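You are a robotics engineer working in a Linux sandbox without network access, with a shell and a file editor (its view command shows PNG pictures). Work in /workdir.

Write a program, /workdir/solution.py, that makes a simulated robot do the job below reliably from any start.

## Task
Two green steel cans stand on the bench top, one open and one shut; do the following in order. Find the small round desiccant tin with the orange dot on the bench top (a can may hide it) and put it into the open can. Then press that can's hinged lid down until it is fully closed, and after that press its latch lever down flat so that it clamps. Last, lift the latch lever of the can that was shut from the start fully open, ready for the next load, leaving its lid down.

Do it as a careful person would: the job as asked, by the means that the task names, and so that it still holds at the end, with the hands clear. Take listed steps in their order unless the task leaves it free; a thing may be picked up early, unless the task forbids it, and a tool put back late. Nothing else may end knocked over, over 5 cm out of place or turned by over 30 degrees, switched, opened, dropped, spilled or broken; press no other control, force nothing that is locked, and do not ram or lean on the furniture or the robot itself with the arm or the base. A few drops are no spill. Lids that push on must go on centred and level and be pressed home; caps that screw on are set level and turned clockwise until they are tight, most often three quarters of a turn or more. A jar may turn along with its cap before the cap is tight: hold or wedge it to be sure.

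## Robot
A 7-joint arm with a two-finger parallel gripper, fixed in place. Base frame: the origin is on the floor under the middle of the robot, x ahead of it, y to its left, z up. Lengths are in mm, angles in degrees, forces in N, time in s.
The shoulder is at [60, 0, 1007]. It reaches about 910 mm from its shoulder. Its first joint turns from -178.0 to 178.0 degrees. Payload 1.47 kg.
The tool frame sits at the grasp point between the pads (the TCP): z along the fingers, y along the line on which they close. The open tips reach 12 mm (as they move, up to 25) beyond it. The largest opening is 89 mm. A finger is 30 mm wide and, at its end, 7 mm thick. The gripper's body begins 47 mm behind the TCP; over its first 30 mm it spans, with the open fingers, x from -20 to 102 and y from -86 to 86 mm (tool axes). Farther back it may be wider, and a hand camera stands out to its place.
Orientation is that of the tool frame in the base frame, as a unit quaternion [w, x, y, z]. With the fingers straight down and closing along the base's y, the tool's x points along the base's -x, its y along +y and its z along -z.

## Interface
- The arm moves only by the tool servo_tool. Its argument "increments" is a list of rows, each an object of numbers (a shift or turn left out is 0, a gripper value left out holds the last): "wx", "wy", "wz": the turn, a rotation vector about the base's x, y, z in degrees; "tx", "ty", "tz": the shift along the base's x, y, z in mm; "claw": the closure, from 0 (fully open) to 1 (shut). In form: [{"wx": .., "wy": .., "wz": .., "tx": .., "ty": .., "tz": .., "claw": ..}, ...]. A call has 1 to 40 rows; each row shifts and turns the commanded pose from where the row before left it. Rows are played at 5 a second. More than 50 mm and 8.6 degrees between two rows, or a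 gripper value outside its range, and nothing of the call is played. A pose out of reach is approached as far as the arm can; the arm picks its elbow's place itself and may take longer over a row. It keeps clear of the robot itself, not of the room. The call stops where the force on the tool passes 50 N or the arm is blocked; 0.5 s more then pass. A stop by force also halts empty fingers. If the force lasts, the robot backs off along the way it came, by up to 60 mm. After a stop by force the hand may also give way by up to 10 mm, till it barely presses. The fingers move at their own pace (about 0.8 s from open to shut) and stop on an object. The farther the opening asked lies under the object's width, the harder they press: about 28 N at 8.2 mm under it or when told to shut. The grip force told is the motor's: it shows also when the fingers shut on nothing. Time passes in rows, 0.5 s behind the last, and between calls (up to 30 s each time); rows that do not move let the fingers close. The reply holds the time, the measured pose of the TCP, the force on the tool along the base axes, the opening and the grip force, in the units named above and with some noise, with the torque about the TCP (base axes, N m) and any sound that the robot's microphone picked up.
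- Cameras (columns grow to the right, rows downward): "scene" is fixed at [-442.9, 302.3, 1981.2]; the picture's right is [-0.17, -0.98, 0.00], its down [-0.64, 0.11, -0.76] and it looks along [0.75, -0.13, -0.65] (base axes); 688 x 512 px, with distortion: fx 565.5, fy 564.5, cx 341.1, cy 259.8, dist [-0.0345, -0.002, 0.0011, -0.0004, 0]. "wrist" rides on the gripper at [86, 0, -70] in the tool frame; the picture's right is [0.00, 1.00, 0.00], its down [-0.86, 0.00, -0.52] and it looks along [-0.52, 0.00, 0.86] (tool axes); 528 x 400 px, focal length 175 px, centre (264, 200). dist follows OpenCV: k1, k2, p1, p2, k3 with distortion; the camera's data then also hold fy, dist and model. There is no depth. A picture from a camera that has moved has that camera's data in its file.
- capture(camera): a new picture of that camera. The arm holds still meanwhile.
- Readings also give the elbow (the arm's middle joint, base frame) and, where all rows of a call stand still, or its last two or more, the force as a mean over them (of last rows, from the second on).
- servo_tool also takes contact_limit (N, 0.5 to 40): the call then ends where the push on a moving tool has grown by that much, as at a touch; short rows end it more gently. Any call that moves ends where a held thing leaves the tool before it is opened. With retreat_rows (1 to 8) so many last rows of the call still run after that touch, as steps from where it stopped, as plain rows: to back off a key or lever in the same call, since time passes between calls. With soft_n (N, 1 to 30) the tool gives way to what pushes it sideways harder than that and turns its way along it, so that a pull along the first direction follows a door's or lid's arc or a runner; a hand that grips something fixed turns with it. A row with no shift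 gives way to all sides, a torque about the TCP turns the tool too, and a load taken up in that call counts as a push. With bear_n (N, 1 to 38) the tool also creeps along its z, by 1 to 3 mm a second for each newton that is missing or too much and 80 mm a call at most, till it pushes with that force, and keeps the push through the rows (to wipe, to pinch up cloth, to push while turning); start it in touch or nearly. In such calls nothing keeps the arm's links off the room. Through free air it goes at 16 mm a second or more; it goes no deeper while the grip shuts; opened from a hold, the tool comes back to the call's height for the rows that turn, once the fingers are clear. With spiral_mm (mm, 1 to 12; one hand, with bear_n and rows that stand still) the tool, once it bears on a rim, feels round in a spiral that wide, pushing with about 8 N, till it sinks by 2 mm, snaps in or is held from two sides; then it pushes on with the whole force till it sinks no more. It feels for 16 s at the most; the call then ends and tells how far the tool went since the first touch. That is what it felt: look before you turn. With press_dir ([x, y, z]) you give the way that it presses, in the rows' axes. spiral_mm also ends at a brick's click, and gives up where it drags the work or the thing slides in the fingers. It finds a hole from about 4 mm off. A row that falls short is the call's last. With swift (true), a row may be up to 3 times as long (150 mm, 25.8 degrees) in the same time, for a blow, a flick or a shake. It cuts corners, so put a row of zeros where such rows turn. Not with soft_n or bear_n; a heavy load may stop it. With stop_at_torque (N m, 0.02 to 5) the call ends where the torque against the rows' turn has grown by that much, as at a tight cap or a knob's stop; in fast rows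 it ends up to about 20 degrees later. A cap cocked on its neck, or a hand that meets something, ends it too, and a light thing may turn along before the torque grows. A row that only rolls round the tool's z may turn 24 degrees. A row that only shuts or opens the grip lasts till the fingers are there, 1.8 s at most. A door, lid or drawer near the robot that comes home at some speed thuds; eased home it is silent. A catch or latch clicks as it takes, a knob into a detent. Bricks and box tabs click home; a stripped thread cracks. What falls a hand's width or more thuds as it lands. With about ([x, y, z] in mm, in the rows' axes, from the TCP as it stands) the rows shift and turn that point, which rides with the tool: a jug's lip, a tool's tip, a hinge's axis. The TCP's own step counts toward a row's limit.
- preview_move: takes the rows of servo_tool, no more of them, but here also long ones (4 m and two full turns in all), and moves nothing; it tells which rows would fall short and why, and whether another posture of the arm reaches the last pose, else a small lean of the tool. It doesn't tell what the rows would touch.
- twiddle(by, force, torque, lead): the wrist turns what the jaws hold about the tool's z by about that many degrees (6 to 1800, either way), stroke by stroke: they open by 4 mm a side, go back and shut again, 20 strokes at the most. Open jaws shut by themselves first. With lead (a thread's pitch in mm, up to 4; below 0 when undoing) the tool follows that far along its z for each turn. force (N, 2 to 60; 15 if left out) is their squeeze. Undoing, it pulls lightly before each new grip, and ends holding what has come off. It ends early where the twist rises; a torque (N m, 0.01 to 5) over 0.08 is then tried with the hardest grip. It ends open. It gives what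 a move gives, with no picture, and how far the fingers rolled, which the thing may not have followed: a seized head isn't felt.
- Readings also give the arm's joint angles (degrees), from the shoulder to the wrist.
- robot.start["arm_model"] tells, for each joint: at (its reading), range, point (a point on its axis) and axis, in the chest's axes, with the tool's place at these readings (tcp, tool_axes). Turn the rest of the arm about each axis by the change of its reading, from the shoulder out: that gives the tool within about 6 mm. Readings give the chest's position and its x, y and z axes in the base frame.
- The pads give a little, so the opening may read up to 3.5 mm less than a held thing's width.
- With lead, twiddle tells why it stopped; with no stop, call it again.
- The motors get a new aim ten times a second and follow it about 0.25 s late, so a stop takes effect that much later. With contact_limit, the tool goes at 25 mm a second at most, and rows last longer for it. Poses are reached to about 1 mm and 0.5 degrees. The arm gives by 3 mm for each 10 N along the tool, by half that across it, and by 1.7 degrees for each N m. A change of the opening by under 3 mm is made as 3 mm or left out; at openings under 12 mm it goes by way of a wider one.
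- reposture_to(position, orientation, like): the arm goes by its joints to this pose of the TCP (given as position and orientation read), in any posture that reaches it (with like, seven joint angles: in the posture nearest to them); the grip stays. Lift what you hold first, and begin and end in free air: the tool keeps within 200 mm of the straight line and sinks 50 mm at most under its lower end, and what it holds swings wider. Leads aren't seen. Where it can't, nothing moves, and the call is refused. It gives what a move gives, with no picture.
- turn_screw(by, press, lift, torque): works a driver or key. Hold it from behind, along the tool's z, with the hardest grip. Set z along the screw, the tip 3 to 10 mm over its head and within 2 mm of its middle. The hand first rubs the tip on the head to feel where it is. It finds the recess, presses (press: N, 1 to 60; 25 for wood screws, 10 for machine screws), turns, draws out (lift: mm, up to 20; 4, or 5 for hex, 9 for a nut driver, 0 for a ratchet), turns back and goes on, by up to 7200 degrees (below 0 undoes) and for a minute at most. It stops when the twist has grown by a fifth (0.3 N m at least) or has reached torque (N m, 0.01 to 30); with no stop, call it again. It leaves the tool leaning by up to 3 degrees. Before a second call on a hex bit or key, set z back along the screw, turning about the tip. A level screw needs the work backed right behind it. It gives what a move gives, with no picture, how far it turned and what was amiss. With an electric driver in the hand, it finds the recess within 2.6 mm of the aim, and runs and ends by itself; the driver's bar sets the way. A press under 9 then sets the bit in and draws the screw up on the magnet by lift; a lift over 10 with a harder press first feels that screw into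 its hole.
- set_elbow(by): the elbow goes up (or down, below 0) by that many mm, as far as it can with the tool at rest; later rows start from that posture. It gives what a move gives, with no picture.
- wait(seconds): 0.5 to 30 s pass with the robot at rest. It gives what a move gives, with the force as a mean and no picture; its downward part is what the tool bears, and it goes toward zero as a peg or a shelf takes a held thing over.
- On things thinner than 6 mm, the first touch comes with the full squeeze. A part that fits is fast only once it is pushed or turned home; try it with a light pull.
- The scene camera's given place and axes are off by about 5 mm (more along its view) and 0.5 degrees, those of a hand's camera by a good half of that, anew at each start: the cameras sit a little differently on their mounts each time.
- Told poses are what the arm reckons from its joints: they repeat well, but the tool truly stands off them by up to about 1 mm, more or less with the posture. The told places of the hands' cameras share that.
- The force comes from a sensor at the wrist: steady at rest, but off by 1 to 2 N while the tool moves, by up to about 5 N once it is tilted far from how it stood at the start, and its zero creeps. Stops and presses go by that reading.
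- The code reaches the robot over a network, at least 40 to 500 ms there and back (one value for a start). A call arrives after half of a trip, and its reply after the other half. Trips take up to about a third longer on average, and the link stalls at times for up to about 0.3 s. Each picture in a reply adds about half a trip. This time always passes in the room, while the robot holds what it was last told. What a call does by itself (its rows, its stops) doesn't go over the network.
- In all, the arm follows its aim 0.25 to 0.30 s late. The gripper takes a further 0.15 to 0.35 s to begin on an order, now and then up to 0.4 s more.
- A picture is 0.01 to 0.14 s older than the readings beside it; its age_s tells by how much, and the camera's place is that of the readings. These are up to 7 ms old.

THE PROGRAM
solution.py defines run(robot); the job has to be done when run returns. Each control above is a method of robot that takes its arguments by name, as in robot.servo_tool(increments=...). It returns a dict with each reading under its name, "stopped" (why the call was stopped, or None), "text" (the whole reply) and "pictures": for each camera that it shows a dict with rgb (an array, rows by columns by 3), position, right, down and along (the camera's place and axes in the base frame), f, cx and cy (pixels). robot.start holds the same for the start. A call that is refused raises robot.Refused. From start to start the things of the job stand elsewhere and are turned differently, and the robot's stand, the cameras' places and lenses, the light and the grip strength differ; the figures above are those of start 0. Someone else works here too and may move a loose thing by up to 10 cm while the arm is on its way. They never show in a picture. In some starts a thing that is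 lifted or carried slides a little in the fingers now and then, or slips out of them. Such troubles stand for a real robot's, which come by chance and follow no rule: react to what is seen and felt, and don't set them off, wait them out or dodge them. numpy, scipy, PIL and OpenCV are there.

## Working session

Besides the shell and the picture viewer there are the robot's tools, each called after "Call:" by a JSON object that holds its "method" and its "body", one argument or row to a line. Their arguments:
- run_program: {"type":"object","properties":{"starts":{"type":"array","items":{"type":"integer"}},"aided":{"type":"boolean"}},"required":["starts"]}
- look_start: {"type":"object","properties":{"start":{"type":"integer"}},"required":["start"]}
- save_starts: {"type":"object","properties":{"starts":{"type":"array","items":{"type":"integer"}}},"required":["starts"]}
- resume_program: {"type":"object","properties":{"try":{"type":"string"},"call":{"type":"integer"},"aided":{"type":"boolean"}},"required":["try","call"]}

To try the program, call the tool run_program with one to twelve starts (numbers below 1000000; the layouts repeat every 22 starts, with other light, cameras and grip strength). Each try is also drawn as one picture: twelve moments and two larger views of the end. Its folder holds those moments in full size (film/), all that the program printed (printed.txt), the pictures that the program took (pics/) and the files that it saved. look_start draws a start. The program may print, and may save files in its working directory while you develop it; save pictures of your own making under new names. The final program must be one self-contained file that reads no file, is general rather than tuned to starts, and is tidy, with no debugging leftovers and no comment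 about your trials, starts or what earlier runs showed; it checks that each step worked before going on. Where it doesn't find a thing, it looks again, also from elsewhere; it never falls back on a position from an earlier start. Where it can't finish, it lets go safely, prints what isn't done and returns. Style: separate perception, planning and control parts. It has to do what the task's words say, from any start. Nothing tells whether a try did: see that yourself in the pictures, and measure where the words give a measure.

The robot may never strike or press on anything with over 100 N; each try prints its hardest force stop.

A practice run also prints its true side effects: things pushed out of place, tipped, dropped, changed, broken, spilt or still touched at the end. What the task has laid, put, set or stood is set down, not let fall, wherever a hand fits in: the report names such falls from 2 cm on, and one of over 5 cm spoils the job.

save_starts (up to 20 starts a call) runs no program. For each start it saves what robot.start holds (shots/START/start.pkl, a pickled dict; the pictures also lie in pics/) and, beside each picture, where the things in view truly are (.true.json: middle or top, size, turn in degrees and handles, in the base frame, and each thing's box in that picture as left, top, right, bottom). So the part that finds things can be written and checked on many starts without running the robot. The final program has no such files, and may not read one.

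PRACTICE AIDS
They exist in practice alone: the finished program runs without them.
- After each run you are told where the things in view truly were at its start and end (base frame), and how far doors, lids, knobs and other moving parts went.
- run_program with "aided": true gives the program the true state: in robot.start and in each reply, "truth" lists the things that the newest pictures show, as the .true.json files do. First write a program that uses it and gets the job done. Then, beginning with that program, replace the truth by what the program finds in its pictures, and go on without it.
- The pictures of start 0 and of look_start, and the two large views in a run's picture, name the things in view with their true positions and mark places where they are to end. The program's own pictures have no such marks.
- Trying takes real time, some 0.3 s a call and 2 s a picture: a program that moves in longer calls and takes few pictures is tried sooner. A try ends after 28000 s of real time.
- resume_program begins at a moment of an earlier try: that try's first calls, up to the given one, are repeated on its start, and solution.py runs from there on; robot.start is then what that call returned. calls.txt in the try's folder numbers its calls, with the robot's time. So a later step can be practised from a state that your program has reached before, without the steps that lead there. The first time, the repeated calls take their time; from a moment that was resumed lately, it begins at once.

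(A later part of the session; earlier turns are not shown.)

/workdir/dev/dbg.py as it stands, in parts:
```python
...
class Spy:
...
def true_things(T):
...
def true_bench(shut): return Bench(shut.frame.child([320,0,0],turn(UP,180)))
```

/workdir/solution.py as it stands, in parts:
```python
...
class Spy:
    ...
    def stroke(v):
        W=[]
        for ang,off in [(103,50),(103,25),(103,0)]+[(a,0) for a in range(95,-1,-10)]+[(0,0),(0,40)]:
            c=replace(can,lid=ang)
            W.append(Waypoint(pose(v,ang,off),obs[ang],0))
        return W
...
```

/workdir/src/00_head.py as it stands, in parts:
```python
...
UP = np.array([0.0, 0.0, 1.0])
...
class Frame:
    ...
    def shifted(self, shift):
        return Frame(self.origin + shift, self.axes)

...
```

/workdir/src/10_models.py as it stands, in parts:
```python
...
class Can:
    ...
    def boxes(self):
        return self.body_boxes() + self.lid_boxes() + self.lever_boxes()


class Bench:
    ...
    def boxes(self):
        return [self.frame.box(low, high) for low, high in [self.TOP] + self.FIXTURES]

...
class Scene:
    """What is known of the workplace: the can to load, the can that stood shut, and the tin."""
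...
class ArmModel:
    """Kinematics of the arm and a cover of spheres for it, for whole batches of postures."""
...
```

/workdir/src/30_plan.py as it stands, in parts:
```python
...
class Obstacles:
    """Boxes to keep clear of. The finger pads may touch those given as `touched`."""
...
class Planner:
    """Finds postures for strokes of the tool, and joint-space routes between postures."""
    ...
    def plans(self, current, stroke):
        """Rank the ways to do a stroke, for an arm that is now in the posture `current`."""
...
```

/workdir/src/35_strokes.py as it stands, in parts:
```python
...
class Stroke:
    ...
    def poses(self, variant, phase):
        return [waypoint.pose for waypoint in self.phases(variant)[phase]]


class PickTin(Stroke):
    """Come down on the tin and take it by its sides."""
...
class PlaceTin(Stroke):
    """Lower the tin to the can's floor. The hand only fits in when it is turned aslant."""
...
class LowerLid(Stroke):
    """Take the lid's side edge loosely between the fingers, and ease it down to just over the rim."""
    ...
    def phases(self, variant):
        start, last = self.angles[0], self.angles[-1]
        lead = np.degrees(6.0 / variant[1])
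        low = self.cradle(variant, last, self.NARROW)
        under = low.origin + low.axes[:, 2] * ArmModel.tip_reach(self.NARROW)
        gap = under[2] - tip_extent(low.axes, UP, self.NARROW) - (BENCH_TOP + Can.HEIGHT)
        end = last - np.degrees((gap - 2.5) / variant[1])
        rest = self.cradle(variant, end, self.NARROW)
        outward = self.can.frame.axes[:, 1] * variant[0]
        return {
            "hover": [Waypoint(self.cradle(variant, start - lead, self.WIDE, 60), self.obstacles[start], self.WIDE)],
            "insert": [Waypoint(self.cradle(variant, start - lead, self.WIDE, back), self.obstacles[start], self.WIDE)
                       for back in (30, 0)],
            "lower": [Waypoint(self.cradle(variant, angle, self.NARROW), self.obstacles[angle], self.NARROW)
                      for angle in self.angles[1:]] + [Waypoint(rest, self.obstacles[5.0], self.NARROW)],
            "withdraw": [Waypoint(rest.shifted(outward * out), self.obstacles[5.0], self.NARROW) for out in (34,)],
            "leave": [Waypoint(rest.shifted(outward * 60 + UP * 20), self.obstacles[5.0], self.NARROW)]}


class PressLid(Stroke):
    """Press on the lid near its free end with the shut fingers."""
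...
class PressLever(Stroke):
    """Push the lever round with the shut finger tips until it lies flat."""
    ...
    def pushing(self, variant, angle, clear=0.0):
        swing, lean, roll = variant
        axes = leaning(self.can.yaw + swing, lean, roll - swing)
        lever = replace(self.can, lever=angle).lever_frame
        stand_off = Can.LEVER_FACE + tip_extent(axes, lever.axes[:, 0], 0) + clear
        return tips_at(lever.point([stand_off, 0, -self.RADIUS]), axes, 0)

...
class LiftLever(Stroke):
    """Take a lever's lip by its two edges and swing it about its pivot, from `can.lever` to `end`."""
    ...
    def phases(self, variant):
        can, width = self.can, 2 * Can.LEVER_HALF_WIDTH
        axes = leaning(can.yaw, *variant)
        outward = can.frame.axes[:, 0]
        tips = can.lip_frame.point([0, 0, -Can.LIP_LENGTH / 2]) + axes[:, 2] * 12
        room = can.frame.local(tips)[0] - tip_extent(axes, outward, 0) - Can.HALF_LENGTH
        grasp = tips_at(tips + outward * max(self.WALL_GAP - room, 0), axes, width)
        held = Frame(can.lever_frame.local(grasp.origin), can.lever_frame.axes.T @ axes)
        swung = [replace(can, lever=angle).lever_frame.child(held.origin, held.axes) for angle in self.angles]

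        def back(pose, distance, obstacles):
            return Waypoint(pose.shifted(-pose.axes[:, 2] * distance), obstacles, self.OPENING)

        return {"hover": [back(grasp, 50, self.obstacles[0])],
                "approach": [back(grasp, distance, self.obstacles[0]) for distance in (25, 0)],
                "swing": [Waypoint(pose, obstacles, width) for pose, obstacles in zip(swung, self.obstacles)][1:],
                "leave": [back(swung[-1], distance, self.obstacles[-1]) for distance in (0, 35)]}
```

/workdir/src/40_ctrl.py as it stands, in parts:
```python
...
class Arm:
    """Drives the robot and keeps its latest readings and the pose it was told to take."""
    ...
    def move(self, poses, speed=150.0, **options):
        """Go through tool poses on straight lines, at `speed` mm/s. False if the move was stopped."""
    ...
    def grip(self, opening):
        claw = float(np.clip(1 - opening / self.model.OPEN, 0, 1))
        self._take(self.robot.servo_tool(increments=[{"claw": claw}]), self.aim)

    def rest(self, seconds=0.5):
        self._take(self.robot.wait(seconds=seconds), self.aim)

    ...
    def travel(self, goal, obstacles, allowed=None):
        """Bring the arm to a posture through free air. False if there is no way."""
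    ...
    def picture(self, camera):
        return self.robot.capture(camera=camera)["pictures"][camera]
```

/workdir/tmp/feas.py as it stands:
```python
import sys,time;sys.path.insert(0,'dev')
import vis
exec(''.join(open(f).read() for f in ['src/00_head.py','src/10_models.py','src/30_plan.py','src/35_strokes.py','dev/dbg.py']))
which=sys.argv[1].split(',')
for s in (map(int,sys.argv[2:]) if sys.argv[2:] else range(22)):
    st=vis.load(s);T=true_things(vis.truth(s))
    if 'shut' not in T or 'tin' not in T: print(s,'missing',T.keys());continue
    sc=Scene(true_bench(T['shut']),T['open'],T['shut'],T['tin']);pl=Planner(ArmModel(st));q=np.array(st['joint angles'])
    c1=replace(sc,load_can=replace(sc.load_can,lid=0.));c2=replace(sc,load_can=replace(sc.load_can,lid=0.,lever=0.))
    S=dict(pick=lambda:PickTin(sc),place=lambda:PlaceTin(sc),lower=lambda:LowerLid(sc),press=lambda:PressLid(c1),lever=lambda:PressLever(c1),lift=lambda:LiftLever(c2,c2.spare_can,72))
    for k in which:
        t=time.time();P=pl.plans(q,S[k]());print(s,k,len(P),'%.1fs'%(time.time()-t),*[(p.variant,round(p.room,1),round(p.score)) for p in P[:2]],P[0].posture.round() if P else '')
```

```bash
cd /workdir && python3 tmp/feas.py pick,place,lever,lift | sort -k2,2 -s
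```

```text
0 lever 0 0.3s 
1 lever 461 0.9s ((0, 30, 315), 12.7, 76) ((0, 30, 315), 12.7, 76) [  53.  -22.  -61.  104.   10.   92. -145.]
2 lever 237 0.6s ((0, 30, 135), 12.7, 76) ((0, 30, 135), 12.7, 76) [  69.  -13.    3.  108.  -26.  100. -107.]
3 lever 0 0.3s 
4 lever 230 0.6s ((0, 18, 0), 13.2, 68) ((0, 18, 0), 13.2, 68) [  -3.   27.  -12.   55.   16.  114. -143.]
5 lever 0 0.3s 
6 lever 316 0.7s ((0, 30, 180), 15.3, 75) ((0, 30, 135), 12.7, 75) [123. -35. -38. 116. -44. 112. -53.]
7 lever 57 0.3s ((-55, 45, 90), 13.2, 59) ((-55, 45, 270), 13.2, 59) [124. -55. -97.  58. -13.  91.  71.]
8 lever 0 0.3s 
9 lever 393 0.7s ((0, 30, 315), 12.7, 73) ((0, 30, 0), 15.3, 73) [ 112.  -56.  -78.   72.  -27.  112. -133.]
10 lever 441 0.8s ((0, 30, 315), 12.7, 76) ((0, 30, 315), 12.7, 76) [  66.  -64.  -65.   87.  -31.  108. -119.]
11 lever 0 0.3s 
12 lever 308 0.7s ((0, 30, 135), 12.7, 75) ((0, 30, 135), 12.7, 75) [  91.  -17.  -10.  112.  -30.   97. -112.]
13 lever 211 0.5s ((-30, 30, 315), 15.4, 67) ((-30, 30, 315), 15.4, 67) [   9.   24.  -33.   67.   42.  101. -120.]
14 lever 296 0.7s ((0, 30, 315), 12.7, 74) ((0, 30, 315), 12.7, 74) [  32.  -67.  -29.  138.   -3.   88. -100.]
15 lever 234 0.6s ((0, 30, 135), 12.7, 75) ((0, 30, 135), 12.7, 75) [  87.  -14.    3.  109.  -26.   99. -108.]
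16 lever 128 0.4s ((30, 30, 225), 15.4, 66) ((30, 30, 225), 15.4, 66) [ 75.  44. -61.  49.   8.  99. -84.]
17 lever 470 0.9s ((0, 30, 0), 15.3, 75) ((0, 30, 315), 12.7, 75) [  38.   -7.  -55.   99.   23.   95. -110.]
18 lever 0 0.2s 
19 lever 28 0.3s ((55, 30, 135), 9.6, 39) ((55, 30, 135), 9.6, 38) [-85. -39. 115.  64.   8.  83. 145.]
20 lever 0 0.3s 
21 lever 280 0.7s ((0, 30, 135), 12.7, 75) ((0, 30, 135), 12.7, 74) [  96.   -9.  -14.  104.  -29.   99. -109.]
0 lift 45 0.2s ((52, 180), 19.6, 70) ((52, 180), 19.6, 69) [ 69. -13.   7. 137. -69.  25. -91.]
1 lift 42 0.2s ((40, 180), 18.0, 75) ((40, 180), 17.1, 75) [  77.  -28.    9.  144.  -36.   37. -114.]
2 lift 61 0.2s ((40, 180), 18.0, 73) ((40, 180), 18.0, 72) [  53.  -39.   25.  152.  -10.   30. -140.]
3 lift 83 0.2s ((40, 180), 18.0, 73) ((46, 180), 20.0, 73) [ 96. -46. -48. 141. -74.  65. -99.]
4 lift 61 0.2s ((40, 180), 18.0, 73) ((40, 180), 18.0, 71) [  53.  -39.   25.  152.  -10.   30. -140.]
5 lift 23 0.2s ((40, 180), 18.0, 75) ((40, 180), 18.0, 75) [ 96. -12.   2. 129. -45.  46. -99.]
6 lift 70 0.2s ((46, 0), 10.4, 71) ((46, 0), 10.4, 70) [101. -48. -23. 157. -66.  45.  74.]
7 lift 41 0.2s ((46, 0), 10.4, 71) ((46, 0), 10.4, 71) [ 74. -37. -16. 156. -53.  23.  55.]
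8 lift 0 0.2s 
9 lift 69 0.2s ((46, 0), 10.4, 71) ((46, 0), 10.4, 71) [ 70. -44.   1. 160. -41.  28.  57.]
10 lift 77 0.2s ((46, 180), 10.9, 73) ((46, 0), 10.4, 71) [109. -60. -52. 145. -89.  80. -91.]
11 lift 54 0.2s ((40, 180), 18.0, 75) ((40, 180), 18.0, 74) [  76.  -19.    5.  138.  -39.   34. -116.]
12 lift 59 0.2s ((46, 0), 10.4, 71) ((46, 0), 10.4, 71) [ 91. -28. -15. 146. -61.  33.  76.]
13 lift 57 0.2s ((40, 180), 18.0, 73) ((40, 180), 18.0, 72) [  48.  -29.   25.  146.  -15.   26. -139.]
14 lift 43 0.2s ((40, 180), 18.0, 75) ((40, 180), 18.0, 75) [  77.  -28.    9.  144.  -36.   37. -114.]
15 lift 45 0.2s ((40, 180), 18.0, 75) ((40, 180), 18.0, 75) [  83.  -27.    4.  144.  -40.   39. -112.]
16 lift 59 0.2s ((46, 0), 10.4, 71) ((46, 0), 10.4, 71) [109. -31. -29. 145. -69.  40.  80.]
17 lift 52 0.2s ((40, 180), 18.0, 75) ((40, 180), 18.0, 75) [  76.  -19.    5.  138.  -39.   34. -116.]
18 lift 30 0.2s ((46, 0), 10.4, 71) ((46, 0), 10.4, 70) [ 90. -24. -25. 143. -63.  25.  68.]
19 lift 44 0.3s ((52, 0), 19.6, 68) ((52, 0), 19.6, 68) [109. -23. -35. 141. -82.  33.  90.]
20 lift 43 0.2s ((46, 0), 10.4, 71) ((46, 0), 10.4, 71) [ 91. -41. -29. 154. -66.  32.  64.]
21 lift 58 0.2s ((46, 0), 10.4, 71) ((46, 0), 10.4, 71) [108. -31. -29. 145. -69.  40.  80.]
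0 pick 58 0.2s ((210, 12), 14.2, 55) ((225, 22), 23.6, 50) [ -1.  51.  32.  47. -22.  75.  -9.]
1 pick 209 0.3s ((165, 12), 19.5, 61) ((165, 12), 19.5, 61) [ 13.  47. -26.  53.  17.  72.   8.]
2 pick 16 0.2s ((255, 32), 31.4, 44) ((270, 22), 12.7, 43) [ 112.  -50. -105.   88.  -18.   68.  -72.]
3 pick 25 0.2s ((150, 32), 35.3, 45) ((135, 32), 23.5, 45) [ 84. -87. -71.  70. -96.  77.   4.]
4 pick 254 0.3s ((195, 12), 36.3, 60) ((165, 12), 36.3, 60) [ 129.  -59. -110.   54.  -50.   82.  -16.]
5 pick 500 0.4s ((300, 0), 34.0, 75) ((285, 0), 34.0, 74) [ 113.  -35. -101.   97.  -36.   78. -102.]
6 pick 115 0.3s ((315, 0), 25.2, 71) ((315, 0), 25.2, 71) [  30.   38.  -27.   64.   16.   81. -129.]
7 pick 0 0.2s 
8 pick 475 0.4s ((225, 0), 34.0, 73) ((195, 0), 27.0, 72) [110. -76. -71.  73. -81. 112. -38.]
9 pick 60 0.2s ((180, 22), 36.5, 43) ((180, 22), 32.7, 43) [-9. 48.  1. 52.  3. 58. -9.]
10 pick 423 0.4s ((315, -12), 36.3, 64) ((300, -12), 36.3, 64) [  89.  -71.  -80.   74.  -81.   94. -150.]
11 pick 452 0.4s ((345, 0), 34.0, 74) ((225, 0), 34.0, 74) [ 129.  -78.  -69.   68.  -86.  114. -145.]
12 pick 25 0.2s ((195, 22), 17.0, 50) ((195, 22), 17.0, 48) [ 150.  -61. -110.   56.  -58.   69.    6.]
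13 pick 409 0.4s ((315, 0), 34.0, 72) ((315, 0), 34.0, 72) [  11.   47.  -26.   48.   19.   88. -144.]
14 pick 722 0.5s ((315, 0), 34.0, 74) ((285, 0), 34.0, 74) [  17.   22.  -29.   89.   11.   72. -149.]
15 pick 141 0.2s ((345, -22), 32.6, 53) ((195, 22), 36.5, 52) [ 140.  -83.  -69.   70. -106.   96. -138.]
16 pick 22 0.2s ((255, 22), 13.3, 49) ((255, 32), 21.1, 46) [ 125.  -59. -104.   65.  -36.   83.  -68.]
17 pick 384 0.4s ((315, 0), 34.0, 73) ((315, 0), 34.0, 73) [  28.   38.  -28.   65.   17.   81. -133.]
18 pick 210 0.3s ((210, 12), 24.5, 62) ((165, 12), 18.7, 62) [ 17.  46. -41.  58.  37.  77. -48.]
19 pick 74 0.2s ((345, -22), 36.5, 54) ((345, -22), 36.5, 54) [ 140.  -64. -103.   56.  -73.   75. -149.]
20 pick 539 0.4s ((345, 0), 34.0, 73) ((345, 0), 34.0, 73) [ 138.  -75.  -72.   52.  -89.  113. -152.]
21 pick 315 0.4s ((15, -12), 16.0, 65) ((285, 12), 27.4, 65) [ 104.  -72.  -70.  112.  -70.   90. -154.]
0 place 2 0.1s ((30, 30), 8.7, 61) ((45, 33), 3.0, 32) [-96. -62.  58.  65.  73. 128. 102.]
1 place 211 0.2s ((60, 30), 8.7, 76) ((75, 30), 8.7, 76) [ 52. -14. -26.  99.  -6.  93. -99.]
2 place 178 0.2s ((30, 210), 8.7, 76) ((15, 210), 8.7, 76) [  55.  -19.  -27.  103.   -8.   94. -132.]
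3 place 0 0.1s 
4 place 189 0.2s ((-30, 30), 8.7, 76) ((-15, 30), 8.7, 76) [  60.  -21.  -27.  105.   -9.   94. -129.]
5 place 43 0.1s ((-30, -30), 8.7, 75) ((-15, 210), 8.7, 74) [ 106.  -32.  -52.  100.  -25.  100. -100.]
6 place 207 0.2s ((-15, 210), 8.7, 77) ((-30, 210), 8.7, 77) [ 103.  -39.  -62.   93.  -35.  105. -129.]
7 place 196 0.2s ((-30, 30), 8.7, 75) ((-15, 30), 8.7, 75) [  62.   -5.  -39.   91.   -3.   93. -144.]
8 place 137 0.2s ((-15, -30), 8.5, 72) ((30, -30), 8.7, 72) [  38.   12.  -47.   76.    9.   96. -105.]
9 place 207 0.2s ((30, 30), 8.7, 75) ((45, 30), 8.7, 75) [  56.  -11.  -32.   96.   -6.   93. -117.]
10 place 243 0.2s ((45, 30), 8.7, 76) ((0, 30), 8.7, 76) [ 70. -33. -57.  97. -28. 101. -89.]
11 place 101 0.2s ((15, 210), 8.7, 74) ((15, 210), 8.7, 74) [ 79.  -3. -37.  89.  -2.  93. -91.]
12 place 208 0.2s ((30, 210), 8.7, 75) ((30, 210), 8.7, 74) [  89.  -17.  -48.   97.  -12.   94. -137.]
13 place 235 0.2s ((-30, 30), 8.7, 74) ((-15, 30), 8.7, 74) [  49.   10.  -24.   75.    4.   96. -122.]
14 place 180 0.2s ((60, 30), 8.7, 75) ((0, 30), 8.7, 75) [ 47. -25. -11. 110.  -5.  95. -64.]
15 place 191 0.2s ((30, 210), 8.7, 75) ((30, 210), 8.7, 75) [  87.  -20.  -36.  102.  -12.   95. -131.]
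16 place 170 0.2s ((15, 210), 8.7, 73) ((30, 210), 8.7, 72) [ 150.  -28. -111.   65.  -27.  103.  -96.]
17 place 226 0.2s ((60, 30), 8.7, 75) ((75, 30), 8.7, 75) [  52.   -7.  -29.   93.   -4.   93. -101.]
18 place 0 0.1s 
19 place 149 0.2s ((-45, 210), 8.7, 72) ((-30, 210), 8.7, 72) [  65.   18.  -58.   72.   15.   98. -120.]
20 place 189 0.2s ((-30, -30), 8.7, 74) ((-30, 30), 8.7, 74) [ 76.  -3. -50.  88.  -2.  93. -91.]
21 place 200 0.2s ((30, 210), 8.7, 74) ((30, 210), 8.7, 74) [  89.  -14.  -48.   95.  -10.   94. -133.]
```

```bash
cd /workdir && cat > dev/e7.py <<'E'
def run(robot):
    robot=Spy(robot);model=ArmModel(robot.start);pl=Planner(model);arm=Arm(robot,pl)
    T=true_things(robot.truth);sc=Scene(true_bench(T['shut']),T['open'],T['shut'],T['tin']);print(T)
    def begin(stroke,name):
        P=pl.plans(arm.posture,stroke);print('==',name,len(P),P[0])
        print(arm.travel(P[0].posture,Obstacles(sc.boxes())))
        return lambda ph:stroke.poses(P[0].variant,ph)
    st=PickTin(sc);ph=begin(st,'pick');arm.grip(st.OPENING);arm.picture('wrist')
    arm.move(ph('hover')+ph('descend'),80);arm.grip(40);arm.picture('wrist');arm.move(ph('lift'),80)
    st=PlaceTin(sc);ph=begin(st,'place');arm.move(ph('hover'));arm.picture('wrist')
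    arm.move(ph('descend'),80);arm.picture('wrist');arm.move([arm.aim.shifted(-UP*25)],20,contact_limit=4)
    arm.grip(58);arm.picture('wrist');arm.move(ph('descend')[::-1]+ph('hover'));arm.picture('wrist')
    st=LowerLid(sc);arm.grip(st.WIDE);ph=begin(st,'lower');arm.picture('wrist')
    arm.move(ph('hover')+ph('insert'),80);arm.grip(st.NARROW);arm.picture('wrist')
    for p in ph('lower'): arm.move([p],100)
    arm.rest();arm.picture('wrist');arm.picture('scene')
    arm.move(ph('withdraw'),25);arm.move(ph('leave'));arm.picture('wrist');arm.grip(0)
    sc.load_can=replace(sc.load_can,lid=0.)
    st=PressLid(sc);ph=begin(st,'press');arm.move(ph('hover')+ph('near'));print(ph('touch')[0].origin)
    arm.move([ph('touch')[0].shifted(-UP*15)],25,contact_limit=12);arm.rest();arm.move(ph('leave'))
    st=PressLever(sc);ph=begin(st,'lever');v=pl.plans(arm.posture,st)[0].variant;arm.move(ph('hover'));arm.picture('wrist')
    for a in range(70,-11,-4):
        print(a,end=' ');arm.move([st.pushing(v,a) if a>=0 else st.pushing(v,0,a)],40)
        if np.linalg.norm(arm.force)>15: break
    arm.picture('wrist');arm.move([st.pushing(v,0,35)]);arm.picture('wrist')
    sc.load_can=replace(sc.load_can,lever=0.)
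    st=LiftLever(sc,sc.spare_can,72);arm.grip(st.OPENING);ph=begin(st,'lift');arm.picture('wrist')
    arm.move(ph('hover')+ph('approach'),60);arm.grip(0);arm.picture('wrist')
    for p in ph('swing'): arm.move([p],40)
    arm.picture('wrist');arm.grip(st.OPENING);arm.move(ph('leave'),60);arm.rest(10);arm.picture('wrist');arm.picture('scene')
E
cat src/00_head.py src/10_models.py src/30_plan.py src/35_strokes.py src/40_ctrl.py dev/dbg.py dev/e7.py > solution.py; python3 dev/fake.py 13 | tail -5
```

```text
#94 servo t0 [ 208.1  420.1 1066.9] F [0. 0. 0.] op 0.0 0.0 q [73, 15, -10, 80, 11, 109, 20]   [103.0, 70.0, -0.0]
#96 servo t0 [ 208.1  420.1 1066.9] F [0. 0. 0.] op 80.0 0.0 q [73, 15, -10, 80, 11, 109, 20]   [103.0, 70.0, -0.0]
#97 servo t0 [ 218.9  430.9 1098.3] F [0. 0. 0.] op 80.0 0.0 q [72, 20, -10, 68, 12, 116, 20]   [103.0, 70.0, -0.0]
#98 wait t0 [ 218.9  430.9 1098.3] F [0. 0. 0.] op 80.0 0.0 q [72, 20, -10, 68, 12, 116, 20]   [103.0, 70.0, -0.0]
3.920828104019165
```

Call:
{"method": "run_program", "body": {
  "starts": [13],
  "aided": true
}}

```text
start 13: the program ran to its end; ended at 133 s after 99 calls; force stops 0; side effects: none; picture: runs/012_start13/film.png
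truly, at the start (base frame, mm): orange-dot desiccant tin middle [727.0, -16.0, 887.0], turned -131.0 degrees; waiting unmarked steel can top [522.0, 209.0, 883.0], turned -153.0 degrees; can lid middle [437.0, 380.0, 1209.0], turned to 103.0 degrees (shut 0.0, open 103.0); can latch middle [422.0, 408.0, 1401.0], turned to 70.0 degrees (shut 0.0, open 70.0); can latch middle [255.0, 467.0, 1022.0], turned to -0.0 degrees (shut 0.0, open 70.0); waiting unmarked steel can middle [524.0, 205.0, 971.0], turned -153.0 degrees
truly, at the end (base frame, mm): can lid middle [522.0, 208.0, 1066.0], turned to -0.0 degrees (shut 0.0, open 103.0); can latch middle [592.0, 66.0, 1022.0], turned to -0.0 degrees (shut 0.0, open 70.0); can latch middle [229.0, 441.0, 1053.0], turned to 69.5 degrees (shut 0.0, open 70.0); can lid middle [366.0, 578.0, 1066.0], turned to -0.0 degrees (shut 0.0, open 103.0); lot 2210 steel can middle [365.0, 576.0, 971.0], turned 135.0 degrees; waiting unmarked steel can middle [523.0, 205.0, 971.0], turned -154.0 degrees
truly, parts that move: can lid turns from 0 (shut) to 103 (open) degrees: 103 at the start, -0 to 103 on the way, -0 at the end; can latch turns from 0 (shut) to 70 (open) degrees: 70 at the start, 70 to 70 on the way, 70 at the end; can latch turns from 0 (shut) to 70 (open) degrees: -0 at the start, -0 to 70 on the way, 69.5 at the end; right bench drawer slides from 0 (shut) to 360 (open) mm: 0 at the start, 0 to 0 on the way, 0 at the end; can lid turns from 0 (shut) to 103 (open) degrees: 103 at the start, 72.2 to 103 on the way, 72.2 at the end; can lid turns from 0 (shut) to 103 (open) degrees: -0 at the start, -0 to 0.1 on the way, -0 at the end; can latch turns from 0 (shut) to 70 (open) degrees: 70 at the start, 70 to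 70 on the way, 70 at the end; can latch turns from 0 (shut) to 70 (open) degrees: 70 at the start, 70 to 70 on the way, 70 at the end
52]  ['mean force: [0.11, -0.22, -0.02]'] [-0.0, -0.0, -0.0]
== lift 61 Plan(variant=(46, 0), posture=array([ 62.8, -27.9,  10.4, 148.6, -43.2,  23. ,  63.8]), room=10.423828125, score=69.45238565475682)
#78 repos t99 [ 649.   -24.  1182.7] F [ 0.5 -0.1  0.3] op 79.7 0.2 q [15, 2, -32, 96, 50, 63, 46]  dq 3  [-0.0, -0.0, -0.0]
#79 repos t100 [ 462.7  374.  1173.9] F [-0.2  0.   0.3] op 79.7 0.1 q [44, -16, -1, 120, 6, 32, 58]  dq 1  [-0.0, -0.0, -0.0, -0.0]
#80 repos t103 [ 145.1  447.2 1154.3] F [ 0.  -0.2  0.2] op 79.7 0.1 q [64, -40, 15, 147, -35, 15, 39]  dq 2  [-0.0, -0.0, -0.0, -0.0]
#81 repos t105 [ 214.8  426.8 1032.8] F [ 0.1 -0.3  0.1] op 79.7 0.1 q [60, -28, 13, 149, -41, 22, 63]  dq 2  [-0.0, -0.0, -0.0, -0.0]
True
#83 servo t108 [240.1 452.4 998. ] F [ 0.3 -0.3  0.1] op 79.7 0.0 q [50, -18, 18, 145, -53, 15, 72]   [-0.0, -0.0, -0.0, -0.0]
#84 servo t110 [239.9 452.4 998.1] F [ 1.2 -0.7  0. ] op 55.9 21.9 q [50, -18, 18, 145, -53, 15, 72]  ['mean force: [0.27, -0.19, 0.07]'] [-0.0, -0.0, 0.0, -0.0]
#86 servo t111 [ 233.5  446.1 1002.4] F [ 2.3  1.7 -1.3] op 55.9 21.6 q [62, -18, 10, 143, -32, 25, 52]   [-0.0, -0.0, 7.9, -0.0]
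#87 servo t112 [ 226.4  438.8 1008.9] F [ 0.8  0.9 -0.7] op 55.9 21.8 q [68, -18, 5, 137, -19, 37, 40]   [-0.0, -0.0, 17.6, -0.0]
#88 servo t113 [ 220.4  433.  1016.3] F [ 0.2  0.8 -0.1] op 55.9 22.4 q [70, -15, 3, 130, -10, 48, 33]   [-0.0, -0.0, 26.8, -0.0]
#89 servo t114 [ 215.3  428.  1025.6] F [ 0.2 -1.7  1. ] op 55.9 22.3 q [70, -11, 1, 122, -4, 60, 28]   [-0.0, -0.0, 36.2, -0.0]
#90 servo t115 [ 211.7  424.2 1035.4] F [-0.5 -0.2  1.1] op 55.9 22.0 q [70, -6, 0, 113, 0, 72, 25]   [-0.0, -0.0, 45.1, -0.0]
#91 servo t116 [ 209.   421.6 1045.8] F [0.4 1.1 0.9] op 55.9 21.7 q [69, 0, -1, 103, 3, 84, 23]   [-0.0, -0.0, 54.0, -0.0]
#92 servo t118 [ 207.5  420.2 1056.5] F [1.1 1.8 0. ] op 55.9 21.9 q [68, 7, -1, 92, 6, 96, 22]   [-0.0, -0.0, 63.0, -0.0]
#93 servo t119 [ 207.5  420.2 1065.8] F [ 0.5  3.2 -2.5] op 55.9 22.2 q [67, 15, -1, 81, 9, 108, 21]   [-0.0, -0.0, 70.0, 0.0]
#95 servo t121 [ 207.   419.7 1067. ] F [ 0.1 -0.1 -0.1] op 79.7 0.1 q [66, 15, -2, 81, 10, 109, 21]  ['mean force: [0.54, 0.83, -0.78]'] [-0.0, -0.0, 69.5, -0.0]
#96 servo t122 [ 218.3  430.  1098.4] F [ 0.1 -0.1 -0.2] op 79.7 0.1 q [66, 20, -1, 69, 10, 116, 21]   [-0.0, -0.0, 69.5, -0.0]
#97 wait t133 [ 218.2  429.9 1098.4] F [ 0.2 -0.1 -0.2] op 79.7 0.0 q [66, 20, -1, 69, 10, 116, 21]  ['mean force: [0.11, -0.11, -0.18]'] [-0.0, -0.0, 69.5, -0.0]
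```

```bash
cd /workdir && cut -c1-210 runs/012_start13/printed.txt | sed 's/q \[[^]]*\]//' | head -90
```

```text
{'tin': array([727., -16., 887.]), 'open': Can(x=np.float64(521.957042751172), y=np.float64(209.00952935884766), yaw=-63.0, lid=103.0, lever=70.0), 'shut': Can(x=np.float64(367.60155108391484), y=np.float64(579
== pick 409 Plan(variant=(315, 0), posture=array([  10.6,   47.1,  -26.2,   48.5,   18.9,   87.6, -143.7]), room=33.96759033203125, score=71.81555393482199)
#1 repos t2 [ 558.6   16.3 1160.2] F [-0.1  0.4  0.1] op 88.8 0.0   dq 2  [103.0, 70.0, -0.0]
#2 repos t4 [726.8 -15.8 983.8] F [ 0.2 -0.2 -0.1] op 88.8 0.1   dq 4  [103.0, 70.0, -0.0]
True
#3 servo t5 [727.  -16.  984.6] F [0.1 0.  0. ] op 74.0 0.0   ['mean force: [0.14, -0.08, -0.01]'] [103.0, 70.0, -0.0]
#5 servo t8 [727.  -15.7 904.6] F [ 0.  -0.2  0.2] op 74.0 0.0    [103.0, 70.0, -0.0]
#6 servo t9 [726.8 -16.1 904.4] F [ 0.2 -0.1  0.5] op 51.6 22.1   ['mean force: [0.19, -0.07, 0.26]'] [103.0, 70.0, -0.0]
#8 servo t11 [726.6 -15.7 954. ] F [ 0.2  0.  -0.7] op 51.6 21.7    [103.0, 70.0, -0.0]
== place 262 Plan(variant=(75, 30), posture=array([  33.2,   12. ,  -20.9,   72.3,    4.3,   96.5, -133.8]), room=8.6920166015625, score=74.4407935306244)
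#9 repos t13 [ 685.8    3.7 1227.6] F [ 0.1 -0.2  0. ] op 51.6 21.9   dq 5  [103.0, 70.0, -0.0]
#10 repos t14 [ 556.5  141.9 1152.4] F [ 0.2  0.1 -0.4] op 51.6 21.7   dq 2  [103.0, 70.0, -0.0]
True
#11 servo t15 [ 556.2  142.6 1152.4] F [ 0.1 -0.2 -0.3] op 51.6 22.0   ['mean force: [0.09, -0.14, -0.32]'] [103.0, 70.0, -0.0]
#13 servo t20 [556.6 142.3 924.5] F [ 0.1 -0.2 -0.4] op 51.6 22.0    [103.0, 70.0, -0.0]
#15 servo t22 [557.4 142.3 908.2] F [ 0.1 -0.1  0.6] op 51.6 21.1   ["stopped in row 7: the force on the tool changed by as much as was asked; the commanded pose now lies on the
#16 servo t24 [557.4 142.3 908.2] F [0.3 0.  0.2] op 57.5 0.2   ['mean force: [0.2, -0.03, 0.22]'] [103.0, 70.0, -0.0]
#18 servo t27 [ 555.3  143.2 1151.7] F [ 0.2 -0.3 -0.2] op 57.5 0.1    [103.0, 70.0, -0.0]
#20 servo t28 [ 555.7  143.  1152.4] F [ 0.2 -0.2  0.1] op 61.6 0.0   ['mean force: [0.12, -0.21, 0.0]'] [103.0, 70.0, -0.0]
== lower 95 Plan(variant=(-1, 275, 0, 0, 5, 1), posture=array([  66.4,  -45.1,    6. ,  135.3,  -87.4,   48.5, -100.4]), room=13.924575805664062, score=67.65037102633009)
#21 repos t31 [ 344.8  209.4 1519.9] F [ 0.5 -0.2  0.2] op 61.6 0.0   dq 2  [103.0, 70.0, -0.0]
#22 repos t33 [ 294.3  334.1 1328.4] F [0.7 0.  0.2] op 61.6 0.0   dq 2  [103.0, 70.0, -0.0, -0.0]
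True
#24 servo t35 [ 349.1  361.6 1329. ] F [ 0.8 -0.3  0.1] op 61.6 0.0    [103.0, 70.0, -0.0, -0.0]
#25 servo t36 [ 349.1  361.5 1328.8] F [ 0.5 -0.1  0.2] op 35.6 0.1   ['mean force: [0.54, -0.06, 0.2]'] [103.0, 70.0, -0.0, -0.0]
#27 servo t38 [ 364.3  322.9 1335.5] F [ 0.3  0.3 -0.2] op 35.6 0.1    [96.1, 70.0, -0.0, -0.0]
#28 servo t39 [ 385.8  279.3 1334.8] F [ 0.6 -0.3  0.2] op 35.6 0.1    [84.8, 70.0, -0.0, -0.0]
#29 servo t41 [ 407.5  236.8 1326.1] F [ 0.8 -1.2  0.2] op 35.9 0.2    [72.2, 69.6, -0.0, -0.0]
#30 servo t42 [ 428.8  195.9 1308.5] F [ 0.8 -1.  -1.2] op 35.9 0.4    [62.0, 69.5, -0.0]
#31 servo t43 [ 447.3  159.5 1283.8] F [ 0.2 -1.4 -1.2] op 35.9 1.0    [52.1, 69.5, -0.0]
#32 servo t44 [ 464.   126.7 1251.9] F [ 0.  -2.3 -1.8] op 36.5 1.6    [41.9, 69.4, -0.0]
#33 servo t46 [ 477.9   99.3 1214. ] F [ 0.7 -1.6 -2. ] op 36.5 1.3    [31.8, 69.1, -0.0]
#34 servo t47 [ 488.3   79.  1172.2] F [-0.5 -0.8 -2.8] op 36.5 1.2    [21.9, 69.0, -0.0]
#35 servo t48 [ 496.1   64.3 1126.1] F [ 0.1 -0.3 -2.8] op 36.5 1.5    [11.8, 68.8, -0.0]
#36 servo t50 [ 498.3   59.6 1096. ] F [0.  0.1 0.3] op 35.6 0.1    [5.5, 68.3, -0.0]
#37 wait t51 [ 498.3   59.5 1095.9] F [-0.7  0.5  1.1] op 35.1 0.0   ['mean force: [-0.55, 0.4, 0.86]'] [5.5, 68.3, -0.0]
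#40 servo t54 [ 468.5   44.  1096.1] F [ 0.6 -0.2  0.2] op 35.6 0.1   ['heard: thud'] [-0.0, 47.6, -0.0]
#41 servo t55 [ 445.    32.2 1115.8] F [0.6 0.  0.1] op 35.6 0.0    [-0.0, 47.6, -0.0]
#43 servo t56 [ 444.9   31.9 1116.2] F [ 0.6 -0.2  0. ] op 0.0 17.7   ['mean force: [0.6, -0.18, 0.06]'] [-0.0, 47.6, -0.0]
== press 121 Plan(variant=(120, -15), posture=array([ 42.3,   1.5, -36.3,  88.8,  12.7,  80.6, 128. ]), room=26.3316593170166, score=84.21708833816848)
#44 repos t59 [ 555.1 -182.7 1158.3] F [ 0.2 -0.2  0. ] op 0.0 18.1   dq 3  [-0.0, 47.6, -0.0]
#45 repos t62 [ 567.9  106.5 1149.3] F [ 0.1 -0.2  0. ] op 0.0 18.6   dq 1  [-0.0, 47.6, -0.0]
True
#46 servo t63 [ 568.3  106.5 1119.9] F [ 0.2 -0.3  0.2] op 0.0 18.1    [-0.0, 47.6, -0.0]
[ 568.2  106.2 1094.6]
#47 servo t66 [ 568.   105.8 1094.5] F [-0.1 -0.5  0.5] op 0.0 18.0   ["stopped in row 9: the force on the tool changed by as much as was asked; the commanded pose now lies on t
#48 wait t67 [ 568.   105.9 1094.5] F [ 0.1 -0.3  0.3] op 0.0 17.7   ['mean force: [0.07, -0.42, 0.3]'] [-0.0, 47.6, -0.0]
#49 servo t68 [ 568.6  106.8 1149.5] F [ 0.  -0.1  0.1] op 0.0 18.3    [-0.0, 47.5, -0.0]
== lever 234 Plan(variant=(-30, 30, 135), posture=array([ 14.9,  26.5, -43. ,  66.2,  46.5, 103.4,  58.5]), room=15.403945922851562, score=69.87447510948266)
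#50 repos t71 [ 624.6   -7.5 1123. ] F [ 0.3 -0.7  0.4] op 0.0 18.2   dq 0  [-0.0, 47.5, -0.0]
True
#51 servo t72 [ 625.    -6.8 1123.1] F [ 0.2 -0.4 -0.1] op 0.0 18.2   ['mean force: [0.14, -0.3, -0.1]'] [-0.0, 47.5, -0.0]
70 #53 servo t74 [ 617.3    9.4 1076.1] F [ 0.  -0.4  0. ] op 0.0 18.3    [-0.0, 47.5, -0.0]
66 #54 servo t76 [ 616.7   10.3 1070.6] F [ 0.2 -0.2 -0.1] op 0.0 17.5    [-0.0, 47.5, -0.0]
62 #55 servo t76 [ 616.1   11.1 1066.7] F [ 0.2 -0.1  0.1] op 0.0 17.6    [-0.0, 47.5, -0.0]
58 #56 servo t77 [ 615.2   12.6 1062.8] F [ 0.2 -0.3  0.1] op 0.0 17.6    [-0.0, 47.5, -0.0]
54 #57 servo t78 [ 614.8   13.1 1060.7] F [ 0.2 -0.4 -0.1] op 0.0 18.2    [-0.0, 47.5, -0.0]
50 #58 servo t79 [ 614.4   14.1 1057.7] F [ 0.2 -0.2  0.1] op 0.0 17.8    [-0.0, 47.5, -0.0]
46 #59 servo t80 [ 613.9   15.2 1055.3] F [ 0.2 -0.2  0. ] op 0.0 17.6    [-0.0, 47.5, -0.0]
42 #60 servo t81 [ 613.3   16.  1052.9] F [ 0.4 -0.5  0.3] op 0.0 18.1    [-0.0, 46.0, -0.0]
38 #61 servo t82 [ 612.8   18.3 1049.8] F [ 0.1 -0.3  0.2] op 0.0 17.9    [-0.0, 40.9, -0.0]
34 #62 servo t83 [ 612.6   19.1 1047.7] F [ 0.5 -0.6  0.2] op 0.0 17.5    [-0.0, 38.4, -0.0]
30 #63 servo t84 [ 611.5   21.  1045.1] F [ 0.5 -0.6  0. ] op 0.0 18.1    [-0.0, 34.0, -0.0]
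26 #64 servo t85 [ 610.3   22.8 1042.2] F [ 0.4 -0.6  0.1] op 0.0 17.7    [-0.0, 29.5, -0.0]
22 #65 servo t86 [ 609.3   24.6 1040. ] F [ 0.6 -0.6  0.4] op 0.0 17.8    [-0.0, 26.0, -0.0]
18 #66 servo t87 [ 608.1   26.4 1038.2] F [ 0.5 -0.7  0.2] op 0.0 17.5    [-0.0, 22.6, -0.0]
14 #67 servo t88 [ 607.1   29.4 1035.8] F [ 0.2 -0.8  0.2] op 0.0 17.8    [-0.0, 17.7, -0.0]
10 #68 servo t88 [ 605.9   32.  1033. ] F [ 0.5 -0.9 -0.3] op 0.0 18.0    [-0.0, 13.5, -0.0]
6 #69 servo t89 [ 604.    35.4 1031.3] F [ 0.2 -0.2  0.1] op 0.0 17.8   ['heard: click'] [-0.0, 0.0, -0.0]
2 #70 servo t90 [ 602.6   37.5 1029.4] F [ 0.2 -0.3  0.1] op 0.0 17.7    [-0.0, 0.0, -0.0]
-2 #71 servo t91 [ 600.8   40.5 1029.4] F [ 0.3 -0.3  0.1] op 0.0 17.7    [-0.0, 0.0, -0.0]
-6 #72 servo t92 [ 599.5   42.3 1028.9] F [ 1.3 -3.6 -0.1] op 0.0 18.3    [-0.0, -0.0, -0.0]
-10 #73 servo t93 [ 598.7   42.9 1029. ] F [ 4.  -6.2 -0.8] op 0.0 18.2    [-0.0, -0.0, -0.0]
#75 servo t94 [ 618.2    8.  1028.7] F [ 0.1 -0.4  0. ] op 0.0 18.1    [-0.0, -0.0, -0.0]
#77 servo t97 [ 617.2    7.9 1028.7] F [ 0.1 -0.3  0.1] op 79.7 0.0   ['mean force: [0.11, -0.22, -0.02]'] [-0.0, -0.0, -0.0]
== lift 61 Plan(variant=(46, 0), posture=array([ 62.8, -27.9,  10.4, 148.6, -43.2,  23. ,  63.8]), room=10.423828125, score=69.45238565475682)
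#78 repos t99 [ 649.   -24.  1182.7] F [ 0.5 -0.1  0.3] op 79.7 0.2   dq 3  [-0.0, -0.0, -0.0]
#79 repos t100 [ 462.7  374.  1173.9] F [-0.2  0.   0.3] op 79.7 0.1   dq 1  [-0.0, -0.0, -0.0, -0.0]
#80 repos t103 [ 145.1  447.2 1154.3] F [ 0.  -0.2  0.2] op 79.7 0.1   dq 2  [-0.0, -0.0, -0.0, -0.0]
#81 repos t105 [ 214.8  426.8 1032.8] F [ 0.1 -0.3  0.1] op 79.7 0.1   dq 2  [-0.0, -0.0, -0.0, -0.0]
True
#83 servo t108 [240.1 452.4 998. ] F [ 0.3 -0.3  0.1] op 79.7 0.0    [-0.0, -0.0, -0.0, -0.0]
#84 servo t110 [239.9 452.4 998.1] F [ 1.2 -0.7  0. ] op 55.9 21.9   ['mean force: [0.27, -0.19, 0.07]'] [-0.0, -0.0, 0.0, -0.0]
#86 servo t111 [ 233.5  446.1 1002.4] F [ 2.3  1.7 -1.3] op 55.9 21.6    [-0.0, -0.0, 7.9, -0.0]
#87 servo t112 [ 226.4  438.8 1008.9] F [ 0.8  0.9 -0.7] op 55.9 21.8    [-0.0, -0.0, 17.6, -0.0]
#88 servo t113 [ 220.4  433.  1016.3] F [ 0.2  0.8 -0.1] op 55.9 22.4    [-0.0, -0.0, 26.8, -0.0]
#89 servo t114 [ 215.3  428.  1025.6] F [ 0.2 -1.7  1. ] op 55.9 22.3    [-0.0, -0.0, 36.2, -0.0]
#90 servo t115 [ 211.7  424.2 1035.4] F [-0.5 -0.2  1.1] op 55.9 22.0    [-0.0, -0.0, 45.1, -0.0]
#91 servo t116 [ 209.   421.6 1045.8] F [0.4 1.1 0.9] op 55.9 21.7    [-0.0, -0.0, 54.0, -0.0]
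#92 servo t118 [ 207.5  420.2 1056.5] F [1.1 1.8 0. ] op 55.9 21.9    [-0.0, -0.0, 63.0, -0.0]
```

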